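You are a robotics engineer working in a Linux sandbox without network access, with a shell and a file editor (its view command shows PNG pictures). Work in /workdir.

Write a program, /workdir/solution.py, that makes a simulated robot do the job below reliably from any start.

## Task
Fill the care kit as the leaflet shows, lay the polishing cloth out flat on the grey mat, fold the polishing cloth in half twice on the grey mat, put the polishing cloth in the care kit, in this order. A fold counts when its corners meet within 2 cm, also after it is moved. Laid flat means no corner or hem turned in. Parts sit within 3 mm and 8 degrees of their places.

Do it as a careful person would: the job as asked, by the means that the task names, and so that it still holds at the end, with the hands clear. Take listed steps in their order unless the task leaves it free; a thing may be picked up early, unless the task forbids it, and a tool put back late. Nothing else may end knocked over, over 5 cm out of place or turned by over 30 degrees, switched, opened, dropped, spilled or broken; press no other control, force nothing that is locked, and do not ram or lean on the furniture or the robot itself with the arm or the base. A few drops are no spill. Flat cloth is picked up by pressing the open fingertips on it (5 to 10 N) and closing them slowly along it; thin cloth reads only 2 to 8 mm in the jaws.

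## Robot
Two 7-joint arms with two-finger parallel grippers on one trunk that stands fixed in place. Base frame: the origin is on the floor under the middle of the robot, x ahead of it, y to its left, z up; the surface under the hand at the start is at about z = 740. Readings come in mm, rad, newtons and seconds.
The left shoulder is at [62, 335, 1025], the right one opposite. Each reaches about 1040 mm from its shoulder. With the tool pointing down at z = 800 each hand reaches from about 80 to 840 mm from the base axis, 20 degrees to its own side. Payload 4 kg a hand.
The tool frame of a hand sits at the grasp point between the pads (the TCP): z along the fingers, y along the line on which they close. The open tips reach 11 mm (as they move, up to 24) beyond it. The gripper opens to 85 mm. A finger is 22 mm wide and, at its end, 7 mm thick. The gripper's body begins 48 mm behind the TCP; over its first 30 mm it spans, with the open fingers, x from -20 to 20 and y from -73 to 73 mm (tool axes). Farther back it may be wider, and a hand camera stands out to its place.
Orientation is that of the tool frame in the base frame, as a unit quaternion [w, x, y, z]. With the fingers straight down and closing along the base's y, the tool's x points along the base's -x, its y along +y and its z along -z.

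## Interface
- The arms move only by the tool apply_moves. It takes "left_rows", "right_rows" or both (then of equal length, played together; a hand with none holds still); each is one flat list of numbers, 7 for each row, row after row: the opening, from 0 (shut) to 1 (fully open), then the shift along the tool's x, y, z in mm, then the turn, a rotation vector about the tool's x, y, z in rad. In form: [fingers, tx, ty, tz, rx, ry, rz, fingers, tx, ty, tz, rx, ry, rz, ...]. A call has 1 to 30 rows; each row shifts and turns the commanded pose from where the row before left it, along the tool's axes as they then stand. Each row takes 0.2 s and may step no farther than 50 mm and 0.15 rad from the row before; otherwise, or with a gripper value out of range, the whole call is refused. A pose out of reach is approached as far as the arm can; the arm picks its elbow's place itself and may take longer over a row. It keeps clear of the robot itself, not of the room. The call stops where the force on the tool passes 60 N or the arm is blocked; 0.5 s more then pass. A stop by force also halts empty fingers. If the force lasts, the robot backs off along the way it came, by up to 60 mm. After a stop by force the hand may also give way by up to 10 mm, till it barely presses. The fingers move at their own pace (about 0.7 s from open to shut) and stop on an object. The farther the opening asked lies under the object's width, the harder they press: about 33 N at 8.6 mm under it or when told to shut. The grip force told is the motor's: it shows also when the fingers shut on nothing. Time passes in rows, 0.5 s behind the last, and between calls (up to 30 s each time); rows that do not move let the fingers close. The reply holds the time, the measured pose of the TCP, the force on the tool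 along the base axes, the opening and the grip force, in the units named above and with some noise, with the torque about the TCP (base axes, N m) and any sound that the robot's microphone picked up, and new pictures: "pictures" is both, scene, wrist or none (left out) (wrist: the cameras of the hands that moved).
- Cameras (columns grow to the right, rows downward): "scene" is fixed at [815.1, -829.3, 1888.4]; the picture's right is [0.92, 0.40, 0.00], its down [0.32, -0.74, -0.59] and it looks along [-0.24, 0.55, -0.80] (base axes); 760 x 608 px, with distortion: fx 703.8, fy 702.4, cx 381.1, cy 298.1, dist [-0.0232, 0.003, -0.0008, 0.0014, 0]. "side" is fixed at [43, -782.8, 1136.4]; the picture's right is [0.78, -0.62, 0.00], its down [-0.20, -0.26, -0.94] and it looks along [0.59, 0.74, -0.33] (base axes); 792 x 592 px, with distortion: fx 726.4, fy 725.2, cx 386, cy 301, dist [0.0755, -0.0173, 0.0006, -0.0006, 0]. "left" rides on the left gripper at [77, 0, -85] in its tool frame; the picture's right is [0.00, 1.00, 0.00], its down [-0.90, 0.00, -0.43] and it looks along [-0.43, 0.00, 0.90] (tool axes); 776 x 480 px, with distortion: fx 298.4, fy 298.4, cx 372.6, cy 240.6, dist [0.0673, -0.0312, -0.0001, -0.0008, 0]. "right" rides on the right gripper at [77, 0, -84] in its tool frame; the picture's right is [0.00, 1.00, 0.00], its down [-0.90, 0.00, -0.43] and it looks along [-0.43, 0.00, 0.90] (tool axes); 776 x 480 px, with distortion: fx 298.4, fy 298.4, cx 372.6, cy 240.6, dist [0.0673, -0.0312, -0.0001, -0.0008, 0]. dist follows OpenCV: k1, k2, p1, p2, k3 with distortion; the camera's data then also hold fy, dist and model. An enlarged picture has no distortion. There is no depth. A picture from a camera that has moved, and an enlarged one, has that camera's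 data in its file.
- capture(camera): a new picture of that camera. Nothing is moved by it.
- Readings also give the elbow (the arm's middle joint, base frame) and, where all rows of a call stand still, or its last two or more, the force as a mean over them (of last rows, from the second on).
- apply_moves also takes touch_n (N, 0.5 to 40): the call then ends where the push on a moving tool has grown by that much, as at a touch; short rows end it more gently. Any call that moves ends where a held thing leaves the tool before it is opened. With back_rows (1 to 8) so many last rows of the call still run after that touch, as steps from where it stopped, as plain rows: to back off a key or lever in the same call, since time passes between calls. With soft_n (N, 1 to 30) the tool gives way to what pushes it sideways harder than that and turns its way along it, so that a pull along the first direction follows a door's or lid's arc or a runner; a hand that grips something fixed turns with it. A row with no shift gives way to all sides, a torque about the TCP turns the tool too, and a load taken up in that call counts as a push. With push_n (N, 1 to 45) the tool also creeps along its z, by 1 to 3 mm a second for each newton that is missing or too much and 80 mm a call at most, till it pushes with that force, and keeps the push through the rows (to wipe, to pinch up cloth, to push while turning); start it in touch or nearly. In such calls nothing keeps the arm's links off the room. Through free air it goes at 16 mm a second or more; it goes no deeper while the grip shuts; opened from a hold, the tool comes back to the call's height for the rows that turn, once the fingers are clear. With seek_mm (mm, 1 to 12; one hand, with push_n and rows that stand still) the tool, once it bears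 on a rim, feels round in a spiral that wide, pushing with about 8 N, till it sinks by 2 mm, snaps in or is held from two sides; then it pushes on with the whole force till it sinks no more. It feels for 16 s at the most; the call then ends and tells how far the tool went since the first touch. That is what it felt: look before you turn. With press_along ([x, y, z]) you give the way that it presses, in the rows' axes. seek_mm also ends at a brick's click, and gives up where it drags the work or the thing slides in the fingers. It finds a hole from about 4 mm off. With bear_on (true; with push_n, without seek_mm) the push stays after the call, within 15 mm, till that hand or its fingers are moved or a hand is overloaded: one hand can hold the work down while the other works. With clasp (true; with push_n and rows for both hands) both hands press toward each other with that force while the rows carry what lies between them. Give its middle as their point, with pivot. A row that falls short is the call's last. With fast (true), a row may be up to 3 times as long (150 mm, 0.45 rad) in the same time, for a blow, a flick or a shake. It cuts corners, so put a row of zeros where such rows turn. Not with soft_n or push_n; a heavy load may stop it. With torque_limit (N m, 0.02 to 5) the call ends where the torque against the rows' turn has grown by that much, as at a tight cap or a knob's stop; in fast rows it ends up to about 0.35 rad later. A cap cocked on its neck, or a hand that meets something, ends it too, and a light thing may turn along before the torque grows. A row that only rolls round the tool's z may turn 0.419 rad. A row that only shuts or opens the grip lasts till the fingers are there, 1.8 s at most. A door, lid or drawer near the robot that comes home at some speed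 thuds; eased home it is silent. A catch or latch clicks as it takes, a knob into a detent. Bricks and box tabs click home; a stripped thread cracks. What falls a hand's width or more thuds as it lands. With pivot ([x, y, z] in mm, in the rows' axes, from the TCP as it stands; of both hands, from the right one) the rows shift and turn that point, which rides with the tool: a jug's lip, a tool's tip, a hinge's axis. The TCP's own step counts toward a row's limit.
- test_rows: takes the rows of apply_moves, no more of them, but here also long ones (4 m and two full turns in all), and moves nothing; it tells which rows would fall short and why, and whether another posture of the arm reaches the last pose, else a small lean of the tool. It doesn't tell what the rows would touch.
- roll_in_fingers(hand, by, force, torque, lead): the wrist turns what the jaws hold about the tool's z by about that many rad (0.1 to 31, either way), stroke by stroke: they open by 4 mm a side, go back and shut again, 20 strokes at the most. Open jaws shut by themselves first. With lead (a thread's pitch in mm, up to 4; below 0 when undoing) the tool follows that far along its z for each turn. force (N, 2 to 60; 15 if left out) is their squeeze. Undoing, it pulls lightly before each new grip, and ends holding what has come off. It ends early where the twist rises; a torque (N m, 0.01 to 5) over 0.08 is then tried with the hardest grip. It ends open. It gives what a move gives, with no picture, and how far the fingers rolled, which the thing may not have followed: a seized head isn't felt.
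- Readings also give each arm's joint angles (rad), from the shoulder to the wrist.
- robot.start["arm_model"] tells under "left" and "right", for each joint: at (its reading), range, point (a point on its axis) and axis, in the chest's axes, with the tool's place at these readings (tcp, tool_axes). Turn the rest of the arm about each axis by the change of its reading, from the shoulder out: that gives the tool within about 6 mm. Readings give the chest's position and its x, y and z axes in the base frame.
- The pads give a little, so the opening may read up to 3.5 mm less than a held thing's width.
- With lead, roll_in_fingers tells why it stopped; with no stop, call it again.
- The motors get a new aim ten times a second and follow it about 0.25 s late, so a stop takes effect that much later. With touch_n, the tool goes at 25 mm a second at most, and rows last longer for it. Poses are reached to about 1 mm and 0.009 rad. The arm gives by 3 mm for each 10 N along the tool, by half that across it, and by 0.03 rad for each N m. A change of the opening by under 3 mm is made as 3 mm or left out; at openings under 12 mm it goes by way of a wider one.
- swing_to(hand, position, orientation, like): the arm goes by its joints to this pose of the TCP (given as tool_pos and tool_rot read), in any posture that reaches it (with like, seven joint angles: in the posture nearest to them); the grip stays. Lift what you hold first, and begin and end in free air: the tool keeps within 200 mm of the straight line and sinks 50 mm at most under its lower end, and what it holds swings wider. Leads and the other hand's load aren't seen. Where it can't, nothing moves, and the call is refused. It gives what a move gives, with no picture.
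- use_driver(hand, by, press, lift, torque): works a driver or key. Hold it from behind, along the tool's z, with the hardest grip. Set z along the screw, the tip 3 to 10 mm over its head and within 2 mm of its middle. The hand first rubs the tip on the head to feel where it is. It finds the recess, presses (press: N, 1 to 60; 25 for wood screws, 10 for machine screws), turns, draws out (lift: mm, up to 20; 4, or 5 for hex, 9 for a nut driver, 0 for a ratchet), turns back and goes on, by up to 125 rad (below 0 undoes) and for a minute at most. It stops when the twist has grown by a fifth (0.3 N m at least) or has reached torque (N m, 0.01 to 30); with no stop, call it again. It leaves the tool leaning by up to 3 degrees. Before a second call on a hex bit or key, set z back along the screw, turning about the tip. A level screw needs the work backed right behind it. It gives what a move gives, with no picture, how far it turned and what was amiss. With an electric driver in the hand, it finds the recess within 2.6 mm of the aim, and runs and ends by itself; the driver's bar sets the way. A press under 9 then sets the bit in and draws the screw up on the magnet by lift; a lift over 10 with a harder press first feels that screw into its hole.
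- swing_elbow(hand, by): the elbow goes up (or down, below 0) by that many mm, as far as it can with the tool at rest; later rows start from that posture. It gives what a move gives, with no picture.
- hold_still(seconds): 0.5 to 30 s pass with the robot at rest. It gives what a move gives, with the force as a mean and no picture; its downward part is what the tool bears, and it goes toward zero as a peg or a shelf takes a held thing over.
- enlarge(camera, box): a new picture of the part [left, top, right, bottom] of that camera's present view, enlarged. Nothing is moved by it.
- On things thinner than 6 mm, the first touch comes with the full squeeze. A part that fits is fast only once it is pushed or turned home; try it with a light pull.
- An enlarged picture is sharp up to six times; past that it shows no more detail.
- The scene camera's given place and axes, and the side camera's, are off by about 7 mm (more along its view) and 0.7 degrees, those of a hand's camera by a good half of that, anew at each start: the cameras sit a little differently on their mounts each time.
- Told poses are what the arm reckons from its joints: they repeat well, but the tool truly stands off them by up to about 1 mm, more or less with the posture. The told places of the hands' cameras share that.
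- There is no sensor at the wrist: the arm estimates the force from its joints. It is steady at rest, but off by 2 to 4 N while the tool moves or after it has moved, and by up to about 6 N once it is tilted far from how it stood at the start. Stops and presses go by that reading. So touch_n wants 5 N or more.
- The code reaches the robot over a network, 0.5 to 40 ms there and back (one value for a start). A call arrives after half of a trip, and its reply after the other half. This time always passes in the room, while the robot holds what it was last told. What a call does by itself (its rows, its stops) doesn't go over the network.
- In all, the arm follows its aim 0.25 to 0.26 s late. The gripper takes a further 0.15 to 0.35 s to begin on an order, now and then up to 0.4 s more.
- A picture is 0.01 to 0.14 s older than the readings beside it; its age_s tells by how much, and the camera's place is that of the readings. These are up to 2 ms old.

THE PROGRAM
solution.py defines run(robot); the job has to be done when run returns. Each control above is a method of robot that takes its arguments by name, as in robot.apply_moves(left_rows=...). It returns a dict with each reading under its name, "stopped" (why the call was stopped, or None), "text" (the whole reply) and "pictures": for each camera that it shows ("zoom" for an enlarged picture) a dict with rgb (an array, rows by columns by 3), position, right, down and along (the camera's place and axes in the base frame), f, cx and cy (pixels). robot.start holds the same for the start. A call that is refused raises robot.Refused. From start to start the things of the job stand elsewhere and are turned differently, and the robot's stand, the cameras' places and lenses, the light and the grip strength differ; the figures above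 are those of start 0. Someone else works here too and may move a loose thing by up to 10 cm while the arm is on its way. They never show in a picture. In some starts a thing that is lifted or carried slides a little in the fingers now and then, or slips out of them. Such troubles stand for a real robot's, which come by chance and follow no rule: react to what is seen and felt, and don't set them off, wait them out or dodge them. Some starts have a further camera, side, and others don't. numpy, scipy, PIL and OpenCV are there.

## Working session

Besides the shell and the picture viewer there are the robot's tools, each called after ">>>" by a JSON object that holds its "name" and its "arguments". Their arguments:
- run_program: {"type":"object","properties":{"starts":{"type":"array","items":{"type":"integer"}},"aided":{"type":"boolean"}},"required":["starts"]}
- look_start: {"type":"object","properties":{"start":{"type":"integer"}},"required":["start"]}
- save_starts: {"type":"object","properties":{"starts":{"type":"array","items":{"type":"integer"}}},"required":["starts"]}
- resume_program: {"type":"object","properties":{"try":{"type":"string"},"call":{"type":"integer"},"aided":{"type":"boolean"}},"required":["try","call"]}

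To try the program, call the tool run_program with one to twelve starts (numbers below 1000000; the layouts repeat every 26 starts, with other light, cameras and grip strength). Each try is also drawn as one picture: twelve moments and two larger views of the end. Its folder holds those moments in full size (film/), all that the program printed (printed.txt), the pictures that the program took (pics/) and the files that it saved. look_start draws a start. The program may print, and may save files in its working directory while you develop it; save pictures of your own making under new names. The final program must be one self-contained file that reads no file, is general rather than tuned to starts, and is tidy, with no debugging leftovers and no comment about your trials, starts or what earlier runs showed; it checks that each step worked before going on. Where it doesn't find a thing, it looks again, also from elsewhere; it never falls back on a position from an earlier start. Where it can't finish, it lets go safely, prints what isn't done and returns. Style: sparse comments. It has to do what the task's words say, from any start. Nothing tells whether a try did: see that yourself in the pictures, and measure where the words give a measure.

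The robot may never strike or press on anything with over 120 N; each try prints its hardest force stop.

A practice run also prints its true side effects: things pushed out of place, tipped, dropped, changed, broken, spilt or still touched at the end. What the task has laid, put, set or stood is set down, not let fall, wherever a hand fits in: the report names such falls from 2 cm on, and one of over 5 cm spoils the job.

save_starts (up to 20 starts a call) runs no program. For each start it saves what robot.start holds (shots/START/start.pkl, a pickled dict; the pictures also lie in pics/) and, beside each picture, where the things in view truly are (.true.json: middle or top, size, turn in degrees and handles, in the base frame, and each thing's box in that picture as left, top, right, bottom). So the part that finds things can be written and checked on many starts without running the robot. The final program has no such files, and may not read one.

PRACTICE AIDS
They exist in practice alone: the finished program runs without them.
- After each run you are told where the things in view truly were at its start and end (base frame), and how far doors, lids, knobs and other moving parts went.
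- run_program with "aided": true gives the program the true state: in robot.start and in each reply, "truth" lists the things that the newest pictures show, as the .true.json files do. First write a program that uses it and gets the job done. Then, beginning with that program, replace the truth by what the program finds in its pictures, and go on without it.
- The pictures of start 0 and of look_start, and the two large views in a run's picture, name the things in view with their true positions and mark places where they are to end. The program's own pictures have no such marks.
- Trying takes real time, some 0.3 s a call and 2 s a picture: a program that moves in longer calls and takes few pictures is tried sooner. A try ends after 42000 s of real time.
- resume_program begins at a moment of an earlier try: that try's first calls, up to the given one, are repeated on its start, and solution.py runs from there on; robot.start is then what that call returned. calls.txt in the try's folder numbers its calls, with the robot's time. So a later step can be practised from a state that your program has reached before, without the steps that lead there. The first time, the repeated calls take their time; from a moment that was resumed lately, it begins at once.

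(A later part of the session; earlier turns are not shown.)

```bash
cd /workdir; cat src/h_cloth.py; cat dev/w6.py; cat dev/mk.sh dev/final.sh dev/mkr.sh dev/lr.sh
```

```text
# ---------------------------------------------------------------- handling the cloth

HOOK_JOINTS = [0.15, 1.0, 0.0, 1.6, 1.9, -0.9, 1.0]
SPAN, CREST = 113, 19
OFF, AGAIN = 1.0, -2.0


def pinching(point, azimuth, tilt=0.0, width=0.0):
    """The left hand leaning to the right, closing along the azimuth and tilted that way too."""
    return {"left": touching(point, turn(heading(azimuth - 90), tilt) @ aim(azimuth - 90, 33), width)}


def hooking(point, azimuth, lean, roll, width=0.0):
    """The right hand reaching in sideways, the near edge of its lower fingertip at the point; rolled by 90, its pads lie flat."""
    axes = aim(azimuth + 90, lean) @ turn(UP, -roll)
    return {"right": Pose(point - axes @ vec(11, -width / 2 - 3.5, tip_length(width)), axes, width)}


def slung(point, azimuth, share=0.0, lean=45):
    """Both hands on the line of the second fold, from hanging (share 0) to lying (share 1)."""
    crest = point + turn(heading(azimuth - 90), 90 * share) @ UP * CREST + UP * 2 * share
    lean, roll = np.interp(share, (0, 0.55, 1), (78, 70, lean)), np.interp(share, (0.2, 0.55, 1), (0, 25, 90))
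    choices = {"left": [pinching(point + heading(azimuth + 90) * SPAN, azimuth, 20 * share + more) for more in range(0, 50, 2)],
               "right": [hooking(crest, azimuth - askew, lean, roll) for askew in range(0, 40, 2)]}
    return {hand: min((leg[hand] for leg in legs), key=lambda pose: max(stretch(hand, pose), WRIST_RANGE[1] - 8))
            for hand, legs in choices.items()}


def either_side(centre, azimuth, half):
    return {hand: centre + heading(azimuth + 90) * SIDE[hand] * half for hand in HANDS}


class Folder:
    """A fold is made by taking both ends of its line, lifting, and drawing the hanging halves down flat."""

    CORNER_PINCH, CORNER_TAIL = 38, 18

    def __init__(self, arms, mat, kit):
        self.arms, self.mat, self.kit = arms, mat, kit
        self.chance = np.random.default_rng(0)
        self.stage, self.slants, self.loop = 0, [], None

    def above(self):
        return {hand: Pose(self.mat.at(max(-120, 510 - self.mat.x), SIDE[hand] * 115, TABLE + 260), aim(0, 22), 85) for hand in HANDS}

    def look(self, *legs, azimuth=0.0):
        views = self.arms.look(*legs, self.above())
        self.arms.ease()
        return Outline(views.values(), self.mat.at(z=CLOTH + 1), azimuth)

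    def on_mat(self, cloth):
        return abs(self.mat.local(cloth.points)).max() < MAT_HALF + 10

    def in_kit(self, cloth):
        x, y = self.kit.local(cloth.points).T
        return -260 < x.min() and x.max() < -INSERT_HALF[0] and abs(y).max() < INSERT_HALF[1]

    def aside(self, hand):
        return {hand: Pose(self.mat.at(-110, SIDE[hand] * 430, TABLE + 260), aim(0, 20), 85)}

    def lifted(self, height, hands=HANDS):
        return {hand: self.arms.moved(hand, UP * height) for hand in hands}

    def pinch(self, grip, width, *approach, press=3.2, pace=6):
        """Presses the open tips on the cloth and shuts them slowly; grip(height, opening) gives the poses."""
        arms, hands = self.arms, list(grip(0, 0))
        closing = np.linspace(width, 13, int((width - 13) / pace) + 1)[1:]
        arms.go(*approach, grip(14, width))
        arms.go(*(grip(z, width) for z in (5, 0, -press, -press)), *(grip(-press, w) for w in closing), *[grip(min(-2, 2 - press), 0)] * 2)
        return all(arms.holds(hand) for hand in hands)

    def unpinch(self, grip, width):
        """Opens the tips on the cloth, which smooths the pleat out again."""
        openings = [0, 0, *np.linspace(0, width, int(width / 10) + 1)[1:], width, width]
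        self.arms.go(*(grip(-1.4, w) for w in openings), *(grip(z, width) for z in (4, 13, 31)))

    # Laying flat

    def corner_grip(self, hand, tip, way, inset=0.0, splay=0.0):
        """Pinch point, closing direction and tool axes next to a tip, or None where the hand can't work."""
        point = tip + way * (self.CORNER_TAIL + self.CORNER_PINCH / 2) - np.cross(UP, way) * SIDE[hand] * inset
        x, y = self.mat.local(point)
        azimuth = wrap(bearing(way) + (90 - splay) * SIDE[hand])
        lean = least_lean(hand, point + UP * 60, azimuth, 20 if x > 110 else 10)
        axes = aim(azimuth, lean)
        if abs(azimuth) > 80 or lean > 50 or not (-215 < x < 180 and -165 < y < 340 and in_reach(hand, touching(point, axes))):
            return None
        return point, way, axes

    def edge_grips(self, cloth, tips):
        """Grips at both ends of the rim between two tips, turned so that the wrists stay apart."""
        for splay in range(0, 35, 5):
            grips = {hand: self.corner_grip(hand, tip.place, cloth.along(tip.index, -50 * SIDE[hand]), 11, splay) for hand, tip in tips.items()}
            if all(grips.values()) and norm(np.subtract(*(point - axes[:, 2] * WRIST for point, _, axes in grips.values()))) > 145:
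                return grips
        return None

    def tail_grip(self, hand, cloth):
        tip = cloth.points[cloth.extreme(90 * SIDE[hand])]
        way = cloth.points[np.linalg.norm(cloth.points - tip, axis=1) < 70].mean(0) - tip
        grip = self.corner_grip(hand, tip, unit(unit(way) - vec(0, SIDE[hand] * 0.3, 0)))
        if grip is None:
            raise Blocked("the cloth's tail is out of reach")
        return grip

    def best_edge(self, cloth, facing):
        """The two tips in reach that are most likely neighbouring corners, if possible facing that way."""
        best, tips = (4.5, None), cloth.tips()
        for right in tips:
            for left in tips:
                rim, way = len(cloth.between(right.index, left.index)), left.place - right.place
                passed = sum(tip.angle < 110 for tip in tips if 0 < (tip.index - right.index) % len(cloth.points) < rim - 1)
                doubt = (abs(rim - 290) / 25 + max(0, rim - norm(way) - 45) / 15 + abs(wrap(bearing(way) - 90 - facing)) / 40 + passed
                         + sum(max(0, abs(tip.angle - 90) - 8) for tip in (left, right)) / 20)
                if doubt < best[0] and rim < 345 and norm(way) > 190 and self.edge_grips(cloth, {"left": left, "right": right}):
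                    best = doubt, {"left": left, "right": right}
        return best[1]

    def spread(self, grips, end, drag, span=CLOTH_SIZE, length=290, ahead=1):
        """Lifts the cloth by two corners, pulls them apart and draws it down, ahead or backward, to the end."""
        arms, width = self.arms, self.CORNER_PINCH
        if not grips:
            raise Blocked("a corner is out of reach")
        half, taut = norm(grips["left"][0] - grips["right"][0]) / 2, span / 2 - self.CORNER_TAIL - width
        drift = np.clip((half - taut + 3) / width, 0, 0.5)

        def grip(z, w):
            return {hand: touching(point + way * drift * (width - w) + UP * z, axes, w) for hand, (point, way, axes) in grips.items()}

        def apart(back, z, half, w=0):
            centre = end.at(-back * ahead, 0, TABLE + z)
            points, least = either_side(centre, end.yaw, half), int(np.interp(self.mat.local(centre)[0], (-130, 100), (10, 20)))
            lean = max(least_lean(hand, level(point, TABLE + max(z, 30)) + vec(10, 0, 0), end.yaw, least) for hand, point in points.items())
            return {hand: touching(point, aim(end.yaw, lean), w) for hand, point in points.items()}

        if not self.pinch(grip, width, grip(100, width)):
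            raise Slipped("a corner was missed")
        half, back, top = min(half, taut - 6), length + drag + 30, length + 30
        arms.go(self.lifted(40), apart(back - 130, top - 90, half - 4), apart(back, top, half), {**apart(back, top, half), "rows": 3}, holding=HANDS)
        self.note("hung")
        slack = arms.tension()
        while half < taut + 20 and arms.tension() - slack < 3:
            half += 2.5
            arms.go(apart(back, top, half), {**apart(back, top, half), "rows": 2}, holding=HANDS)
        self.note(f"half {half - taut} {arms.tension() - slack:.1f}")
        half -= 1.5
        arms.go(apart(length - 70 + drag, length - 70, half), apart(60 + drag / 3, 60, half), apart(-6, 20, half),
                {**apart(2, 5, half - 7), "step": 6}, step=35, holding=HANDS)
        self.unpinch(lambda z, w: apart(2 - w / 10, z, half - 7 + w / 2, w), width + 16)

    def stroke(self, strokes):
        """Draws the shut fingertips over the cloth; strokes: hand -> (start, shift, depth)."""
        axes = {hand: aim(0, max(least_lean(hand, point + UP * 30, 0, 12) for point in (start, start + shift)))
                for hand, (start, shift, _) in strokes.items()}
        rows = 3 + int(max(norm(shift) for _, shift, _ in strokes.values()) / 10)

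        def at(share, z=0):
            return {hand: touching(start + shift * share + UP * (z or -depth), axes[hand], 0) for hand, (start, shift, depth) in strokes.items()}

        self.arms.go(at(0, 70), at(0, 25), {**at(0), "step": 9}, at(0), {**at(1), "rows": rows}, at(1), {**at(1, 25), "step": 10})

    def tug(self, cloth, ahead):
        """Pulls the far (1) or near (-1) corners outward, each by what its two sides lack."""
        left, right = cloth.ends(ahead)
        across, lack = unit(left - right), max(0, CLOTH_SIZE + 1 - norm(left - right))
        out = np.cross(across, UP) * ahead
        self.stroke({hand: (corner - out * 9 - across * SIDE[hand] * 11,
                            across * SIDE[hand] * lack / 2 + out * np.clip(CLOTH_SIZE - 2 - length, 2, 24), 1.8)
                     for hand, corner, length in zip(HANDS, (left, right), cloth.lengths[[0, 2]])})

    def brush(self, cloth, corner):
        """One hand pins the cloth while the other brushes a corner outward."""
        tip, out = cloth.corners[corner], heading(cloth.azimuth + 45 + 90 * corner)
        reach = min(35, (160 - self.mat.local(tip)[0]) / out[0]) if out[0] > 0 else 35
        self.stroke({HANDS[corner > 1]: (tip - out * 62, out * (62 + reach), -0.3), HANDS[corner < 2]: (tip - out * 280, np.zeros(3), 2.2)})

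    def trail(self, hand, first, last):
        """Lets the cloth hang from one hand and draws it out across the mat, from one y to another."""
        arms, other, sense = self.arms, HANDS[hand == "left"], np.sign(last - first)

        def at(y, z, w=0):
            point = self.mat.at(-70, y + sense * w / 2, CLOTH + z)
            azimuth = bearing(point - SHOULDER[hand]) * min(1, max(z, 0) / 250)
            return {hand: touching(point, aim(azimuth, least_lean(hand, level(point, CLOTH + max(z, 40)), azimuth, 10 + int(z / 16))), w)}

        high = max(arms.goal[hand].place[2], TABLE + 200)
        arms.go({other: Pose(level(arms.goal[other].place, high))}, self.aside(other))
        arms.go({hand: Pose(level(arms.goal[hand].place, high))}, at(first + 60 * sense, 380), at(first, 445), {**at(first, 445), "rows": 3},
                *(at(first + (last - first) * s, 445 - 425 * s) for s in (0.35, 0.7, 1)), {**at(last - 7 * sense, 5), "step": 6}, step=35, holding=[hand])
        self.unpinch(lambda z, w: at(last - 7 * sense, z, w), self.CORNER_PINCH + 8)

    def pick(self, hand, point, axes):
        def grip(z, w):
            return {hand: touching(point + UP * z, axes, w)}

        self.arms.go(self.aside(HANDS[hand == "left"]))
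        if not self.pinch(grip, self.CORNER_PINCH, grip(120, self.CORNER_PINCH)):
            raise Slipped("the cloth was missed")

    def shake_out(self, cloth):
        """A trailed cloth ends in a corner, and trailed from that in the opposite one; hung between those two, it shows a third."""
        x, y = self.kit.local(cloth.centre)
        if y < 115:
            self.pick("right", self.kit.at(np.clip(x, -215, -90), np.clip(y, -55, 55), KIT_FLOOR + 3), aim(self.kit.yaw, 10))
            self.trail("right", -300, 130)
            cloth = self.look()
        if np.ptp(cloth.points[:, 1]) < 345 or len(self.slants) > 1:
            x, y = self.mat.local(cloth.inside).T
            spots = cloth.inside[(abs(x + 20) < 150) & (y > -140)]
            if not len(spots):
                raise Trouble("the cloth is out of reach")
            point = max(self.chance.choice(spots, 8), key=lambda spot: norm(spot - cloth.centre))
            self.pick("left", point + UP, aim(0, least_lean("left", point + UP * 120, 0, 10)))
            self.trail("left", 330, -120)
            point, _, axes = self.tail_grip("left", self.look())
            self.pick("left", point, axes)
            self.trail("left", -170, 280)
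            cloth = self.look()
        self.slants = [0, 0]
        diagonal = CLOTH_SIZE * 2 ** 0.5
        self.spread({hand: self.tail_grip(hand, cloth) for hand in HANDS}, Frame(*self.mat.at(-130, 55)[:2], self.mat.yaw), 10, diagonal, diagonal / 2, -1)

    def put_down(self):
        """After a mishap: lays down whatever still hangs in a hand."""
        arms = self.arms
        held = [hand for hand in HANDS if arms.goal[hand].width < 1 and arms.holds(hand)]
        arms.go({hand: Pose(width=20) for hand in HANDS if hand not in held[:1]}, {hand: Pose() for hand in HANDS})
        if arms.read("right", "joint angles")[5] < 0:
            arms.go({"right": arms.moved("right", -arms.goal["right"].axes[:, 2] * 60), "step": 15})
            self.turn_back()
        if held:
            self.slants = [0]
            self.trail(held[0], *{"left": (-170, 280), "right": (-300, 130)}[held[0]])
        arms.go(self.lifted(60))

    def smooth(self, cloth):
        """Works ripples and turned corners out of a cloth that lies open."""
        brushed, tugs = [], 0
        while cloth.is_open() and self.on_mat(cloth):
            blunt = [k for k in range(4) if not cloth.is_sharp(k) and brushed.count(k) < 1 + (tugs > 0)]
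            short = [k for k in range(4) if cloth.lengths[[k - 1, k]].min() < 282 and k not in brushed]
            if blunt or short and tugs > 2:
                brushed.append((blunt + short)[0])
                self.brush(cloth, brushed[-1])
            elif tugs < 4 and (cloth.lengths < (287, 292, 287, 290)).any():
                far = cloth.lengths[3] < 290 or cloth.lengths[1] >= 292 and self.mat.local(cloth.corners)[:, 0].min() < -172
                self.tug(cloth, 1 if far else -1)
                tugs += 1
            else:
                break
            cloth = self.look()
        return cloth

    def flatten(self, cloth):
        """One round. The cloth is spread by an edge: square to the mat or, to bring the next edge within reach, aslant."""
        slants = self.slants
        tips = self.best_edge(cloth, -sum(slants[-1:]))
        if not tips or len(slants) > 6:
            self.shake_out(cloth)
            return self.look()
        if norm(tips["left"].place - tips["right"].place) < 270:
            self.stroke({hand: (tip.place + tip.inward * 13, -tip.inward * 26, 1.8) for hand, tip in tips.items()})
            cloth = self.look()
            tips = {hand: min(cloth.tips(), key=lambda new: norm(new.place - tip.place + tip.inward * 26)) for hand, tip in tips.items()}
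        breadth = {hand: cloth.breadth(tip) for hand, tip in tips.items()}
        doubled = min(HANDS, key=breadth.get)
        aslant = slants[-1:] == [0] and (breadth[doubled] < 80 or slants[-2:] == [0, 0])
        slant = {"left": 40, "right": np.interp(self.mat.y, (20, 90), (-40, -30))}[doubled] if aslant else 0
        self.note(f"slant {slant} {breadth}")
        end = self.mat.at(-60, 30) + heading(slant) * 135 if slant else self.mat.at(118, 0)
        self.spread(self.edge_grips(cloth, tips), Frame(*end[:2], self.mat.yaw + slant), 26 if slant else 70)
        slants.append(slant)
        return self.smooth(self.look())

    # Folding

    def lay(self, grip, length, lead):
        """Draws the hanging fold down; grip(distance from the end, height, share of the way) gives the poses."""
        self.arms.go(grip(length + lead, length + 6, 0), grip(length + lead * 0.55, length - 16, 0.1), grip(length - 4, length - 26, 0.2),
                     grip(length / 2 + 2, 0.43 * length, 0.55), grip(15, 11, 0.97), {**grip(0, 4, 1), "step": 10}, step=20, holding=HANDS)

    def fold_once(self, cloth, width=42):
        """Gives the outline of the strip."""
        arms, mat = self.arms, self.mat
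        near, far = cloth.middle(1), cloth.middle(3)
        way = unit(far - near)
        points = {"left": far - way * 13, "right": near + way * 13}
        lean = least_lean("left", points["left"] + UP * 100, bearing(way), 10)
        leans = {"left": lean, "right": max(5, lean - 22)}

        def grip(z, w):
            return {hand: touching(points[hand] + UP * z, aim(bearing(way), leans[hand]), w) for hand in HANDS}

        beside = {hand: pose._replace(place=pose.place + vec(0, SIDE[hand] * 100, 0)) for hand, pose in grip(140, width).items()}
        if not self.pinch(grip, width, beside, grip(60, width)):
            raise Slipped("an edge was missed")
        half, drag = min(137.5, norm(points["left"] - points["right"]) / 2 + 3), np.interp(mat.x, (565, 615), (-79, -70))
        end = vec(mat.x - np.interp(mat.x, (565, 615), (30, 43)), np.clip(70, mat.y + 60, mat.y + 120), CLOTH)
        tilts = {"left": (25, 42), "right": (0, np.interp(end[1], (70, 150), (32, 20)))}

        def hang(back, z, share, opening=0):
            return {hand: touching(point, turn(heading(drag - 90), np.interp(share, (0, 1), tilts[hand])) @ aim(drag + 90, leans[hand]))
                    ._replace(width=opening) for hand, point in either_side(end + heading(drag) * back + UP * z, drag, half).items()}

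        arms.go(self.lifted(110), hang(182, 150, 0), step=35, holding=HANDS)
        self.lay(hang, 132, 50)
        arms.go({**hang(0, 8, 1, 14), "rows": 3}, {**hang(-34, 24, 1, 14), "step": 12}, hang(-20, 120, 1, 14))
        return self.look({hand: arms.moved(hand, vec(0, SIDE[hand] * 80, 40)) for hand in HANDS}, azimuth=drag + 90)

    def turn_sideways(self):
        """The right wrist flips into the posture in which it can roll from flat pads to upright ones."""
        pose = hooking(self.mat.at(max(-130, 500 - self.mat.x), -130, TABLE + 190), 0, 50, 90, 55)["right"]
        if not self.arms.swing("right", pose, HOOK_JOINTS):
            raise Blocked("the right hand can't turn sideways")

    def turn_back(self):
        self.arms.go(*self.arms.risen("right", height=190))
        self.arms.swing("right", self.above()["right"])

    def lay_square(self, end, floor, lead, lean):
        """Draws the slung cloth down and takes the finger out of its loop, which stays open."""
        def grip(back, z, share):
            return slung(end.at(back, 0, floor + z), end.yaw, share, lean)

        def hook(y, z, width):
            return hooking(end.at(-CREST, y, floor + z), end.yaw, lean, 90, width)

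        arms = self.arms
        arms.go(grip(126 + lead, 178, 0), step=30, holding=HANDS)
        self.note("hang")
        self.lay(grip, 126, lead)
        self.note("down")
        arms.go(*(hook(0, 7, w) for w in (8, 16, 24, 30, 30)), {**hook(-32, 7 + (45 - lean), 30), "step": 7},
                {"left": Pose(width=34), "rows": 4}, {**self.lifted(30, ["left"]), **hook(-45, 45, 30), "step": 12}, self.lifted(150, ["left"]))
        self.note("free")
        self.turn_back()

    def fold_twice(self, strip):
        """Lifted by the middle of its folded side, the strip arches at its open side, where a finger can go under both layers."""
        arms, mat = self.arms, self.mat
        folded, free = strip.middle(0), strip.middle(2)
        frame = Frame(*free[:2], bearing(folded - free) - 90)

        def grip(z, w):
            inward = np.interp(z, (20, 78, 115), (12, 35, 67)) if w == 0 else 12
            return pinching(folded - heading(frame.yaw + 90) * inward + UP * (z + 1), frame.yaw, 0, w)

        def hook(y, z, width=55, lean=50, roll=90):
            return hooking(frame.at(OFF, y, TABLE + z), np.interp(mat.x, (665, 715), (6, -2)), lean, roll, width)

        self.turn_sideways()
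        if not self.pinch(grip, 42, {**grip(70, 42), **hook(-45, 70)}):
            raise Slipped("the strip was missed")
        for height, hem in ((80, -10), (96, -15), (112, -20)):
            arms.go({**grip(height, 0), **hook(hem - 25, 60)}, hook(hem - 22, 15), {**hook(hem - 20, 5.5), "step": 6}, {**hook(hem + 22, 5.5), "step": 12},
                    step=20, holding=["left"])
            self.note("under")
            # Rolled upright before it shuts, the finger shares the slack of the inner layer between both halves.
            arms.go(*(hook(hem + 22, 5.5 + 48 * s ** 0.7, 55 - 25 * s, 50 + 20 * s, 90 * min(1, 1.2 - 1.2 * s)) for s in np.linspace(0, 1, 14)[1:]),
                    *(hook(hem + 22, 53, w, 70, 0) for w in (22, 14, 0, 0, 0)))
            self.note("shut")
            if arms.holds("right"):
                break
            arms.go(hook(hem - 25, 70, 30, 70, 0), hook(hem - 25, 70))
        arms.go(slung(frame.at(0, 8, CLOTH + 150), frame.yaw / 2), step=20, holding=HANDS)
        self.loop = Frame(np.clip(540, mat.x - 160, mat.x - 75), mat.y - 30, 0)
        self.lay_square(self.loop, CLOTH, 45, 45)
        return self.look()

    def note(self, tag):
        pass

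    def look_in_kit(self):
        arms = self.arms
        views = [arms.look({**self.aside("left"), "right": Pose(self.kit.at(-190, y, TABLE + 220), aim(self.kit.yaw, 25), 85)})["right"] for y in (70, -70)]
        self.kit = track_kit(views, self.kit, []) or self.kit
        return views

    def stow(self, square):
        """Takes the square by its loop and its closed corner again and draws it down into the kit."""
        arms, end = self.arms, self.loop
        x, y = end.local(square.points).T
        self.note(f"nose {x[y < y.min() + 40].min():.1f} hem {y[x < x.min() + 40].min():.1f} top {y[x < x.min() + 40].max():.1f} ear {x[y > y.max() - 30].min():.1f}")

        def hook(y, z, width=85, lean=62):
            return hooking(end.at(-CREST + AGAIN, y, CLOTH + z), end.yaw, lean, 90, width)

        def grip(z, w):
            return pinching(end.at(4 - w / 2, SPAN - 2, CLOTH + z), end.yaw, math.degrees(math.asin(2.5 / (max(w, 14) + 6))), w)

        self.look_in_kit()
        self.turn_sideways()
        arms.go({**hook(-45, 60), **grip(110, 42)}, hook(-42, 16), {**hook(-40, 7), "step": 6}, {**hook(0, 7), "step": 6})
        self.note("under")
        arms.go(*(hook(0, 7 + 8 * s, 85 - 85 * s, 62 - 14 * s) for s in (*np.linspace(0, 1, 9)[1:], 1, 1)))
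        self.note("shut")
        if not arms.holds("right") or not self.pinch(grip, 42, grip(45, 42), press=4, pace=4):
            raise Slipped("the square was missed")
        self.note("ploughed")
        arms.go(*(slung(end.at(back, 0, CLOTH + z), end.yaw, share) for back, z, share in ((10, 20, 0.95), (55, 65, 0.55), (100, 125, 0.2), (110, 178, 0))),
                step=20, holding=HANDS)
        self.lay_square(Frame(*self.kit.at(-200, -42)[:2], self.kit.yaw), KIT_FLOOR + 1, 24, 37)
        return Outline(self.look_in_kit(), self.kit.at(-150, 0, KIT_FLOOR + 2), self.kit.yaw)

    def reached(self, stage, cloth):
        """The cloth is as it should be after that many steps."""
        shape = (None, cloth.is_flat, cloth.is_strip, cloth.is_square, cloth.is_square)[stage]
        return stage == 0 or shape() and (self.in_kit if stage == 4 else self.on_mat)(cloth)

    def put_away(self):
        """Takes the steps in turn; one that fails is tried again or, if it has spoilt the shape, all are."""
        steps, cloth, mishap = (self.flatten, self.fold_once, self.fold_twice, self.stow), self.look(), False
        while self.stage < len(steps):
            self.arms.check_time()
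            try:
                if mishap:
                    self.put_down()
                    cloth, mishap = self.look(azimuth=cloth.azimuth * (self.stage > 0)), False
                else:
                    cloth = steps[self.stage](cloth)
            except (Slipped, Blocked):
                mishap = True
                continue
            if self.reached(self.stage + 1, cloth):
                self.stage, self.slants = self.stage + 1, []
            elif not self.reached(self.stage, cloth):
                self.stage = 0
class Enough(Exception): pass
V = {}
_reached = Folder.reached
def reached(self, stage, cloth):
    r = _reached(self, stage, cloth)
    if stage: log('   reached', stage, bool(r))
    if not r and (stage > 1 and stage > self.stage and stage != 3 or self.arms.reply['t'] > LIMIT) or stage and self.arms.reply['t'] > LIMIT + 30: raise Enough()
    return r or stage == 3 and stage > self.stage
Folder.reached = reached
def put_down(self):
    log('   MISHAP'); raise Enough()
Folder.put_down = put_down
_go = Arms.go
def go(self, *a, **k):
    try: return _go(self, *a, **k)
    except Trouble as e: log('   MISHAP', repr(e)[:170]); raise
Arms.go = go
_note = Folder.note
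def note(self, tag):
    _note(self, tag)
    if tag in ('under', 'shut', 'hang', 'free', 'ploughed'):
        p = self.arms.goal['right']; snap(self.arms, p.place + p.axes[:, 2] * 30 - UP * 50 * (tag == 'hang'), 130 if tag == 'hang' else 100)
        if tag in ('under', 'free'): self.arms.robot.capture(camera='right')
        log('      ', self.arms.read('right', 'joint angles'), [self.arms.read(h, 'contact_force') for h in HANDS])
Folder.note = note
for name in ('brush', 'trail', 'stroke', 'turn_sideways', 'turn_back'): traced(Folder, name)
LIMIT = 260
def run(robot):
    robot = Spy(robot); arms = Arms(robot); mat, kit, views = survey(arms); f = Folder(arms, mat, kit); log(V)
    try:
        f.put_away(); log('DONE', arms.reply['t'], tc()[0].tolist())
    except (Trouble, Enough) as e:
        log('TROUBLE', repr(e)); say(arms, 'trouble', *HANDS)
#!/bin/bash
cd /workdir; cat src/[a-i]_*.py dev/spy.py dev/wc.py dev/w0.py "$@" > solution.py; python dev/undef.py solution.py
#!/bin/bash
cd /workdir; cat src/[a-i]_*.py | python -c "
import sys,re
s = sys.stdin.read()
s = re.sub(r'\n\n    def note\(self, tag\):\n        pass', '', s)
s = re.sub(r'\n *(self\.note\(|is_seated\.last).*', '', s)
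print(s.rstrip())" > solution.py; python dev/undef.py solution.py x | grep -v "CELL\|HALF\|CORNER_"; grep -n "note(" solution.py; wc -l solution.py
#!/bin/bash
# dev/mkr.sh source_run experiment.py : builds a resume experiment
cd /workdir; n=$(ls runs | tail -1 | cut -c1-3); cat src/[a-i]_*.py dev/spy.py dev/wc.py dev/w0.py dev/v0.py "$2" > solution.py
echo "FIRST = $((10#$n + 1))" >> solution.py; echo "CAL = \"$(grep -h '^cal' runs/$1/log.txt | head -1)\"" >> solution.py; python dev/undef.py solution.py
#!/bin/bash
cd /workdir; d=${1:-$(ls runs | tail -1)}; tail -n +2 runs/$d/log.txt | cut -c1-300; python dev/mont.py view/a.png ${2:-4} ${3:-0.55} $(ls runs/$d/pics/*zoom*.png)
```

```bash
cd /workdir; cat src/f_arms.py src/i_run.py; ls runs | tail -15
```

```text
# ---------------------------------------------------------------- motion

SHOULDER = {"left": vec(62, 335, 1025), "right": vec(62, -335, 1025)}
WRIST, WRIST_RANGE = 309.5, (285, 706)
EASY_JOINTS = [-0.3, 0.5, -0.8, 1.8, 0.6, 0.9, -0.9]
PATIENCE = 1300.0

Pose = namedtuple("Pose", "place axes width", defaults=(None, None, None))


class Blocked(Trouble):
    """A move was stopped by force or fell short."""


class Slipped(Trouble):
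    """What was held is no longer in the fingers."""


def touching(point, axes, width=0.0):
    """The pose that puts the lowest edge of the fingertips at the point."""
    rise = 11 * abs(axes[2, 0]) + (width / 2 + 5) * abs(axes[2, 1])
    shift = level(axes[:, 0]) * 6 * np.clip(axes[2, 0] * 4, -1, 1)
    return Pose(point - axes[:, 2] * tip_length(width) + UP * rise + shift, axes, width)


def stretch(hand, pose):
    return norm(pose.place - WRIST * pose.axes[:, 2] - SHOULDER[hand])


def in_reach(hand, pose):
    return WRIST_RANGE[0] < stretch(hand, pose) < WRIST_RANGE[1]


def least_lean(hand, point, azimuth, least):
    return next((lean for lean in range(least, 60, 2) if stretch(hand, touching(point, aim(azimuth, lean))) < WRIST_RANGE[1]), 60)


class Arms:
    """Moves the hands through legs: dicts of hand -> Pose, with optional "step" (mm a row) and "rows"."""

    def __init__(self, robot):
        self.robot, self.reply, self.attempts = robot, robot.start, 0
        self.mounts = {hand: np.zeros(6) for hand in HANDS}
        self.goal = {hand: self.pose(hand) for hand in HANDS}

    def read(self, hand, name):
        return self.reply[f"{hand}_{name}"]

    def pose(self, hand):
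        w, x, y, z = self.read(hand, "tool_rot")
        return Pose(vec(*self.read(hand, "tool_pos")), Rotation.from_quat([x, y, z, w]).as_matrix(),
                    min(self.read(hand, "grip_width"), 85.0))

    def moved(self, hand, shift, width=None):
        return Pose(self.goal[hand].place + shift, None, width)

    def split(self, legs, step):
        now = {hand: self.goal[hand] for hand in HANDS if any(hand in leg for leg in legs)}
        path = []
        for leg in legs:
            end = {hand: Pose(*(a if b is None else b for a, b in zip(now[hand], leg.get(hand, Pose())))) for hand in now}
            spin = {hand: Rotation.from_matrix(now[hand].axes.T @ end[hand].axes).as_rotvec() for hand in now}
            count = math.ceil(max([leg.get("rows", 1)] + [norm(v) / 0.14 for v in spin.values()]
                                  + [norm(end[hand].place - now[hand].place) / leg.get("step", step) for hand in now]))
            for s in np.arange(1, count + 1) / count:
                path.append({hand: Pose(a.place + (end[hand].place - a.place) * s,
                                        a.axes @ Rotation.from_rotvec(spin[hand] * s).as_matrix(),
                                        a.width + (end[hand].width - a.width) * s) for hand, a in now.items()})
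            now = end
        return path

    def rows(self, path):
        rows = {}
        for hand in path[0]:
            last, flat = self.goal[hand], []
            for pose in (entry[hand] for entry in path):
                flat += [np.clip(pose.width / 85, 0, 1), *(last.axes.T @ (pose.place - last.place)),
                         *Rotation.from_matrix(last.axes.T @ pose.axes).as_rotvec()]
                last = pose
            rows[hand + "_rows"] = [float(v) for v in flat]
        return rows

    def resync(self, hands, exact):
        """Takes the measured pose for the commanded one; unless exact, only where they clearly differ."""
        for hand in hands:
            goal, now = self.goal[hand], self.pose(hand)
            turned = Rotation.from_matrix(goal.axes.T @ now.axes).magnitude() > 0.015
            self.goal[hand] = Pose(now.place, now.axes if exact or turned else goal.axes, goal.width)

    def go(self, *legs, step=45.0, holding=(), **options):
        """Plays the legs; True if they ran to the end, False if a touch ended them."""
        path, setbacks = self.split(legs, step), 0
        while path:
            batch = path[:30]
            self.reply = self.robot.apply_moves(**self.rows(batch), **options)
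            self.goal.update(batch[-1])
            stopped = self.reply["stopped"] or ""
            short = re.search(r"out of reach.*?row (\d+)", self.reply["text"])
            if stopped or short or "push_n" in options:
                self.resync(batch[0], "now the measured" in self.reply["text"])
            row = re.search(r"row (\d+)", stopped) or short
            if stopped and row:
                for hand, pose in batch[min(int(row[1]), len(batch)) - 1].items():
                    self.goal[hand] = self.goal[hand]._replace(width=pose.width)
            for hand in holding:
                if not self.holds(hand):
                    raise Slipped(f"the {hand} hand lost its hold")
            if stopped and "left the tool" not in stopped:
                if "touch_n" in options or "push_n" in options:
                    return False
                raise Blocked(stopped)
            if not row:
                path = path[30:]
                continue
            setbacks += 1
            if setbacks > 6:
                raise Blocked("a pose is out of reach")
            path = path[int(row[1]) - bool(stopped):]
            if path:
                path = self.split([path[0]], step) + path[1:]
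        return True

    def holds(self, hand):
        """Shut fingers hold cloth if they stand apart at all; fingers round a part, if they press."""
        return 0.8 < self.read(hand, "grip_width") < 16 if self.goal[hand].width < 1 else self.read(hand, "finger_force") > 4

    def release(self):
        """Lowers what is still held until it bears on something, opens the hands and lifts them."""
        for hand in HANDS:
            if self.holds(hand):
                self.go({hand: Pose(level(self.goal[hand].place, TABLE + 25)), "step": 6}, touch_n=6)
            if self.goal[hand].width < 85:
                self.go({hand: Pose(width=min(85, self.pose(hand).width + 14)), "rows": 4}, *self.risen(hand))

    def risen(self, *hands, height=125):
        """The leg, if one is needed, that lifts the hands clear of the things on the table."""
        places = {hand: self.goal[hand].place for hand in hands}
        leg = {hand: Pose(level(place, TABLE + height)) for hand, place in places.items() if place[2] < TABLE + height - 5}
        return [{**leg, "step": 25}] if leg else []

    def check_time(self):
        """Ends a loop of attempts that leads nowhere."""
        self.attempts += 1
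        if self.attempts > 150 or self.reply["t"] > PATIENCE:
            raise Trouble("too many attempts have failed")

    def tension(self):
        return (self.read("right", "contact_force")[1] - self.read("left", "contact_force")[1]) / 2

    def look(self, *legs, free=True, **options):
        """Moves, lets the arms settle and gives the views of the hands that moved."""
        hands = [hand for hand in HANDS if any(hand in leg for leg in legs)]
        path = self.split(legs + ({hands[0]: Pose()},), options.pop("step", 45.0))
        if len(path) > 30:
            self.go(*path[:-1], **options)
            path = path[-1:]
        self.go(*path, pictures="wrist", **options)
        self.resync([hand for hand in hands if free and norm(self.pose(hand).place - self.goal[hand].place) > 2], False)
        pictures = self.reply["pictures"]
        return {hand: View(pictures.get(hand) or self.robot.capture(camera=hand)["pictures"][hand],
                           self.mounts[hand], self.pose(hand)) for hand in hands}

    def at_ease(self, hand):
        """The elbow is up or a little out, and neither shoulder nor wrist is bent backward."""
        now, joints = self.pose(hand), self.read(hand, "joint angles")
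        line = unit(now.place - WRIST * now.axes[:, 2] - SHOULDER[hand])
        out, elbow = unit(np.cross(UP, line)), self.read(hand, "elbow") - SHOULDER[hand]
        swivel = math.degrees(math.atan2(SIDE[hand] * elbow @ out, elbow @ np.cross(line, out)))
        return -15 < swivel < 45 and joints[1] > 0 and joints[5] > 0 and abs(joints[6] - EASY_JOINTS[6]) < 2

    def swing(self, hand, pose, like=EASY_JOINTS):
        """Takes the arm to the pose in the posture nearest to those joint angles; False where it can't get there that way."""
        x, y, z, w = Rotation.from_matrix(pose.axes).as_quat().tolist()
        try:
            self.reply = self.robot.swing_to(hand=hand, position=pose.place.tolist(), orientation=[w, x, y, z], like=like)
        except self.robot.Refused:
            return False
        self.goal[hand] = self.goal[hand]._replace(place=pose.place, axes=pose.axes)
        if self.reply["stopped"]:
            self.resync([hand], True)
        return not self.reply["stopped"]

    def ease(self):
        for hand in HANDS:
            if not self.at_ease(hand) and not self.swing(hand, self.goal[hand]):
                with contextlib.suppress(self.robot.Refused):
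                    self.reply = self.robot.swing_elbow(hand=hand, by=400)

    def facing(self, hand, azimuth):
        """Legs that roll the upright hand to the azimuth by the way that unwinds the wrist."""
        now = bearing(self.goal[hand].axes[:, 0])
        wound = -SIDE[hand] * math.degrees(self.read(hand, "joint angles")[6])
        change = min((wrap(azimuth - now) + k for k in (0, 360, -360)), key=lambda c: abs(wound + c))
        return [{hand: Pose(None, aim(now + change * s))} for s in (0.5, 1)]


# ---------------------------------------------------------------- the job

def survey(arms):
    """Finds the mat and the kit and calibrates the hand cameras on them; gives both and the views taken."""
    for x, y, z in ((520, 230, 330), (580, 150, 380), (480, 320, 300), (600, 280, 400)):
        high = {hand: Pose(vec(x, SIDE[hand] * y, TABLE + z), aim(0, 28), 85) for hand in HANDS}
        for hand in HANDS:
            if not arms.swing(hand, high[hand]):
                arms.go({hand: Pose(level(arms.goal[hand].place, TABLE + 320))}, *arms.facing(hand, 0))
        views = arms.look(high)
        mat, kit = find_mat(list(views.values())), find_kit(views["right"], vec(700, -300, 0), (250, 250))
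        if mat is None or kit is None:
            continue
        views = list(views.items())
        for azimuth, y, z in ((-60, 40, 230), (60, -20, 150)):
            views += arms.look({"right": Pose(kit.at(-110, y, TABLE + 150), aim(azimuth, 25)),
                                "left": Pose(mat.at(-110, 200 + azimuth, TABLE + z), aim(-azimuth, 25))}).items()
        mat, kit, error = calibrate(views, arms.mounts, mat, kit)
        if error < 0.8:
            return mat, kit, [view for _, view in views]
    raise Trouble("the mat and the kit are not to be seen")


def run(robot):
    arms, packer, folder = Arms(robot), None, None
    try:
        mat, kit, views = survey(arms)
        packer = Packer(arms, mat, kit, views)
        packer.fill()
        folder = Folder(arms, mat, packer.kit)
        folder.put_away()
        packer.kit = folder.kit
        packer.check_sockets(PARTS)
        packer.fill()
    except (Trouble, robot.Refused) as trouble:
        print("Stopped:", trouble)
        with contextlib.suppress(Trouble, robot.Refused):
            arms.release()
    with contextlib.suppress(Trouble, robot.Refused):
        arms.go(*arms.risen(*HANDS, height=200))
    missing = [f"seat the {part.name}" for part in PARTS if not packer or part not in packer.seated]
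    missing += ("lay the cloth flat", "fold it once", "fold it again", "put it in the kit")[folder.stage if folder else 0:]
    print("Not done: " + "; ".join(missing) if missing else "The kit is filled, and the cloth lies folded in it.")
076_start516
077_start516
078_start516
079_start520
079_start521
079_start522
079_start524
079_start526
079_start527
079_start528
079_start529
079_start534
079_start535
079_start539
079_start543
```

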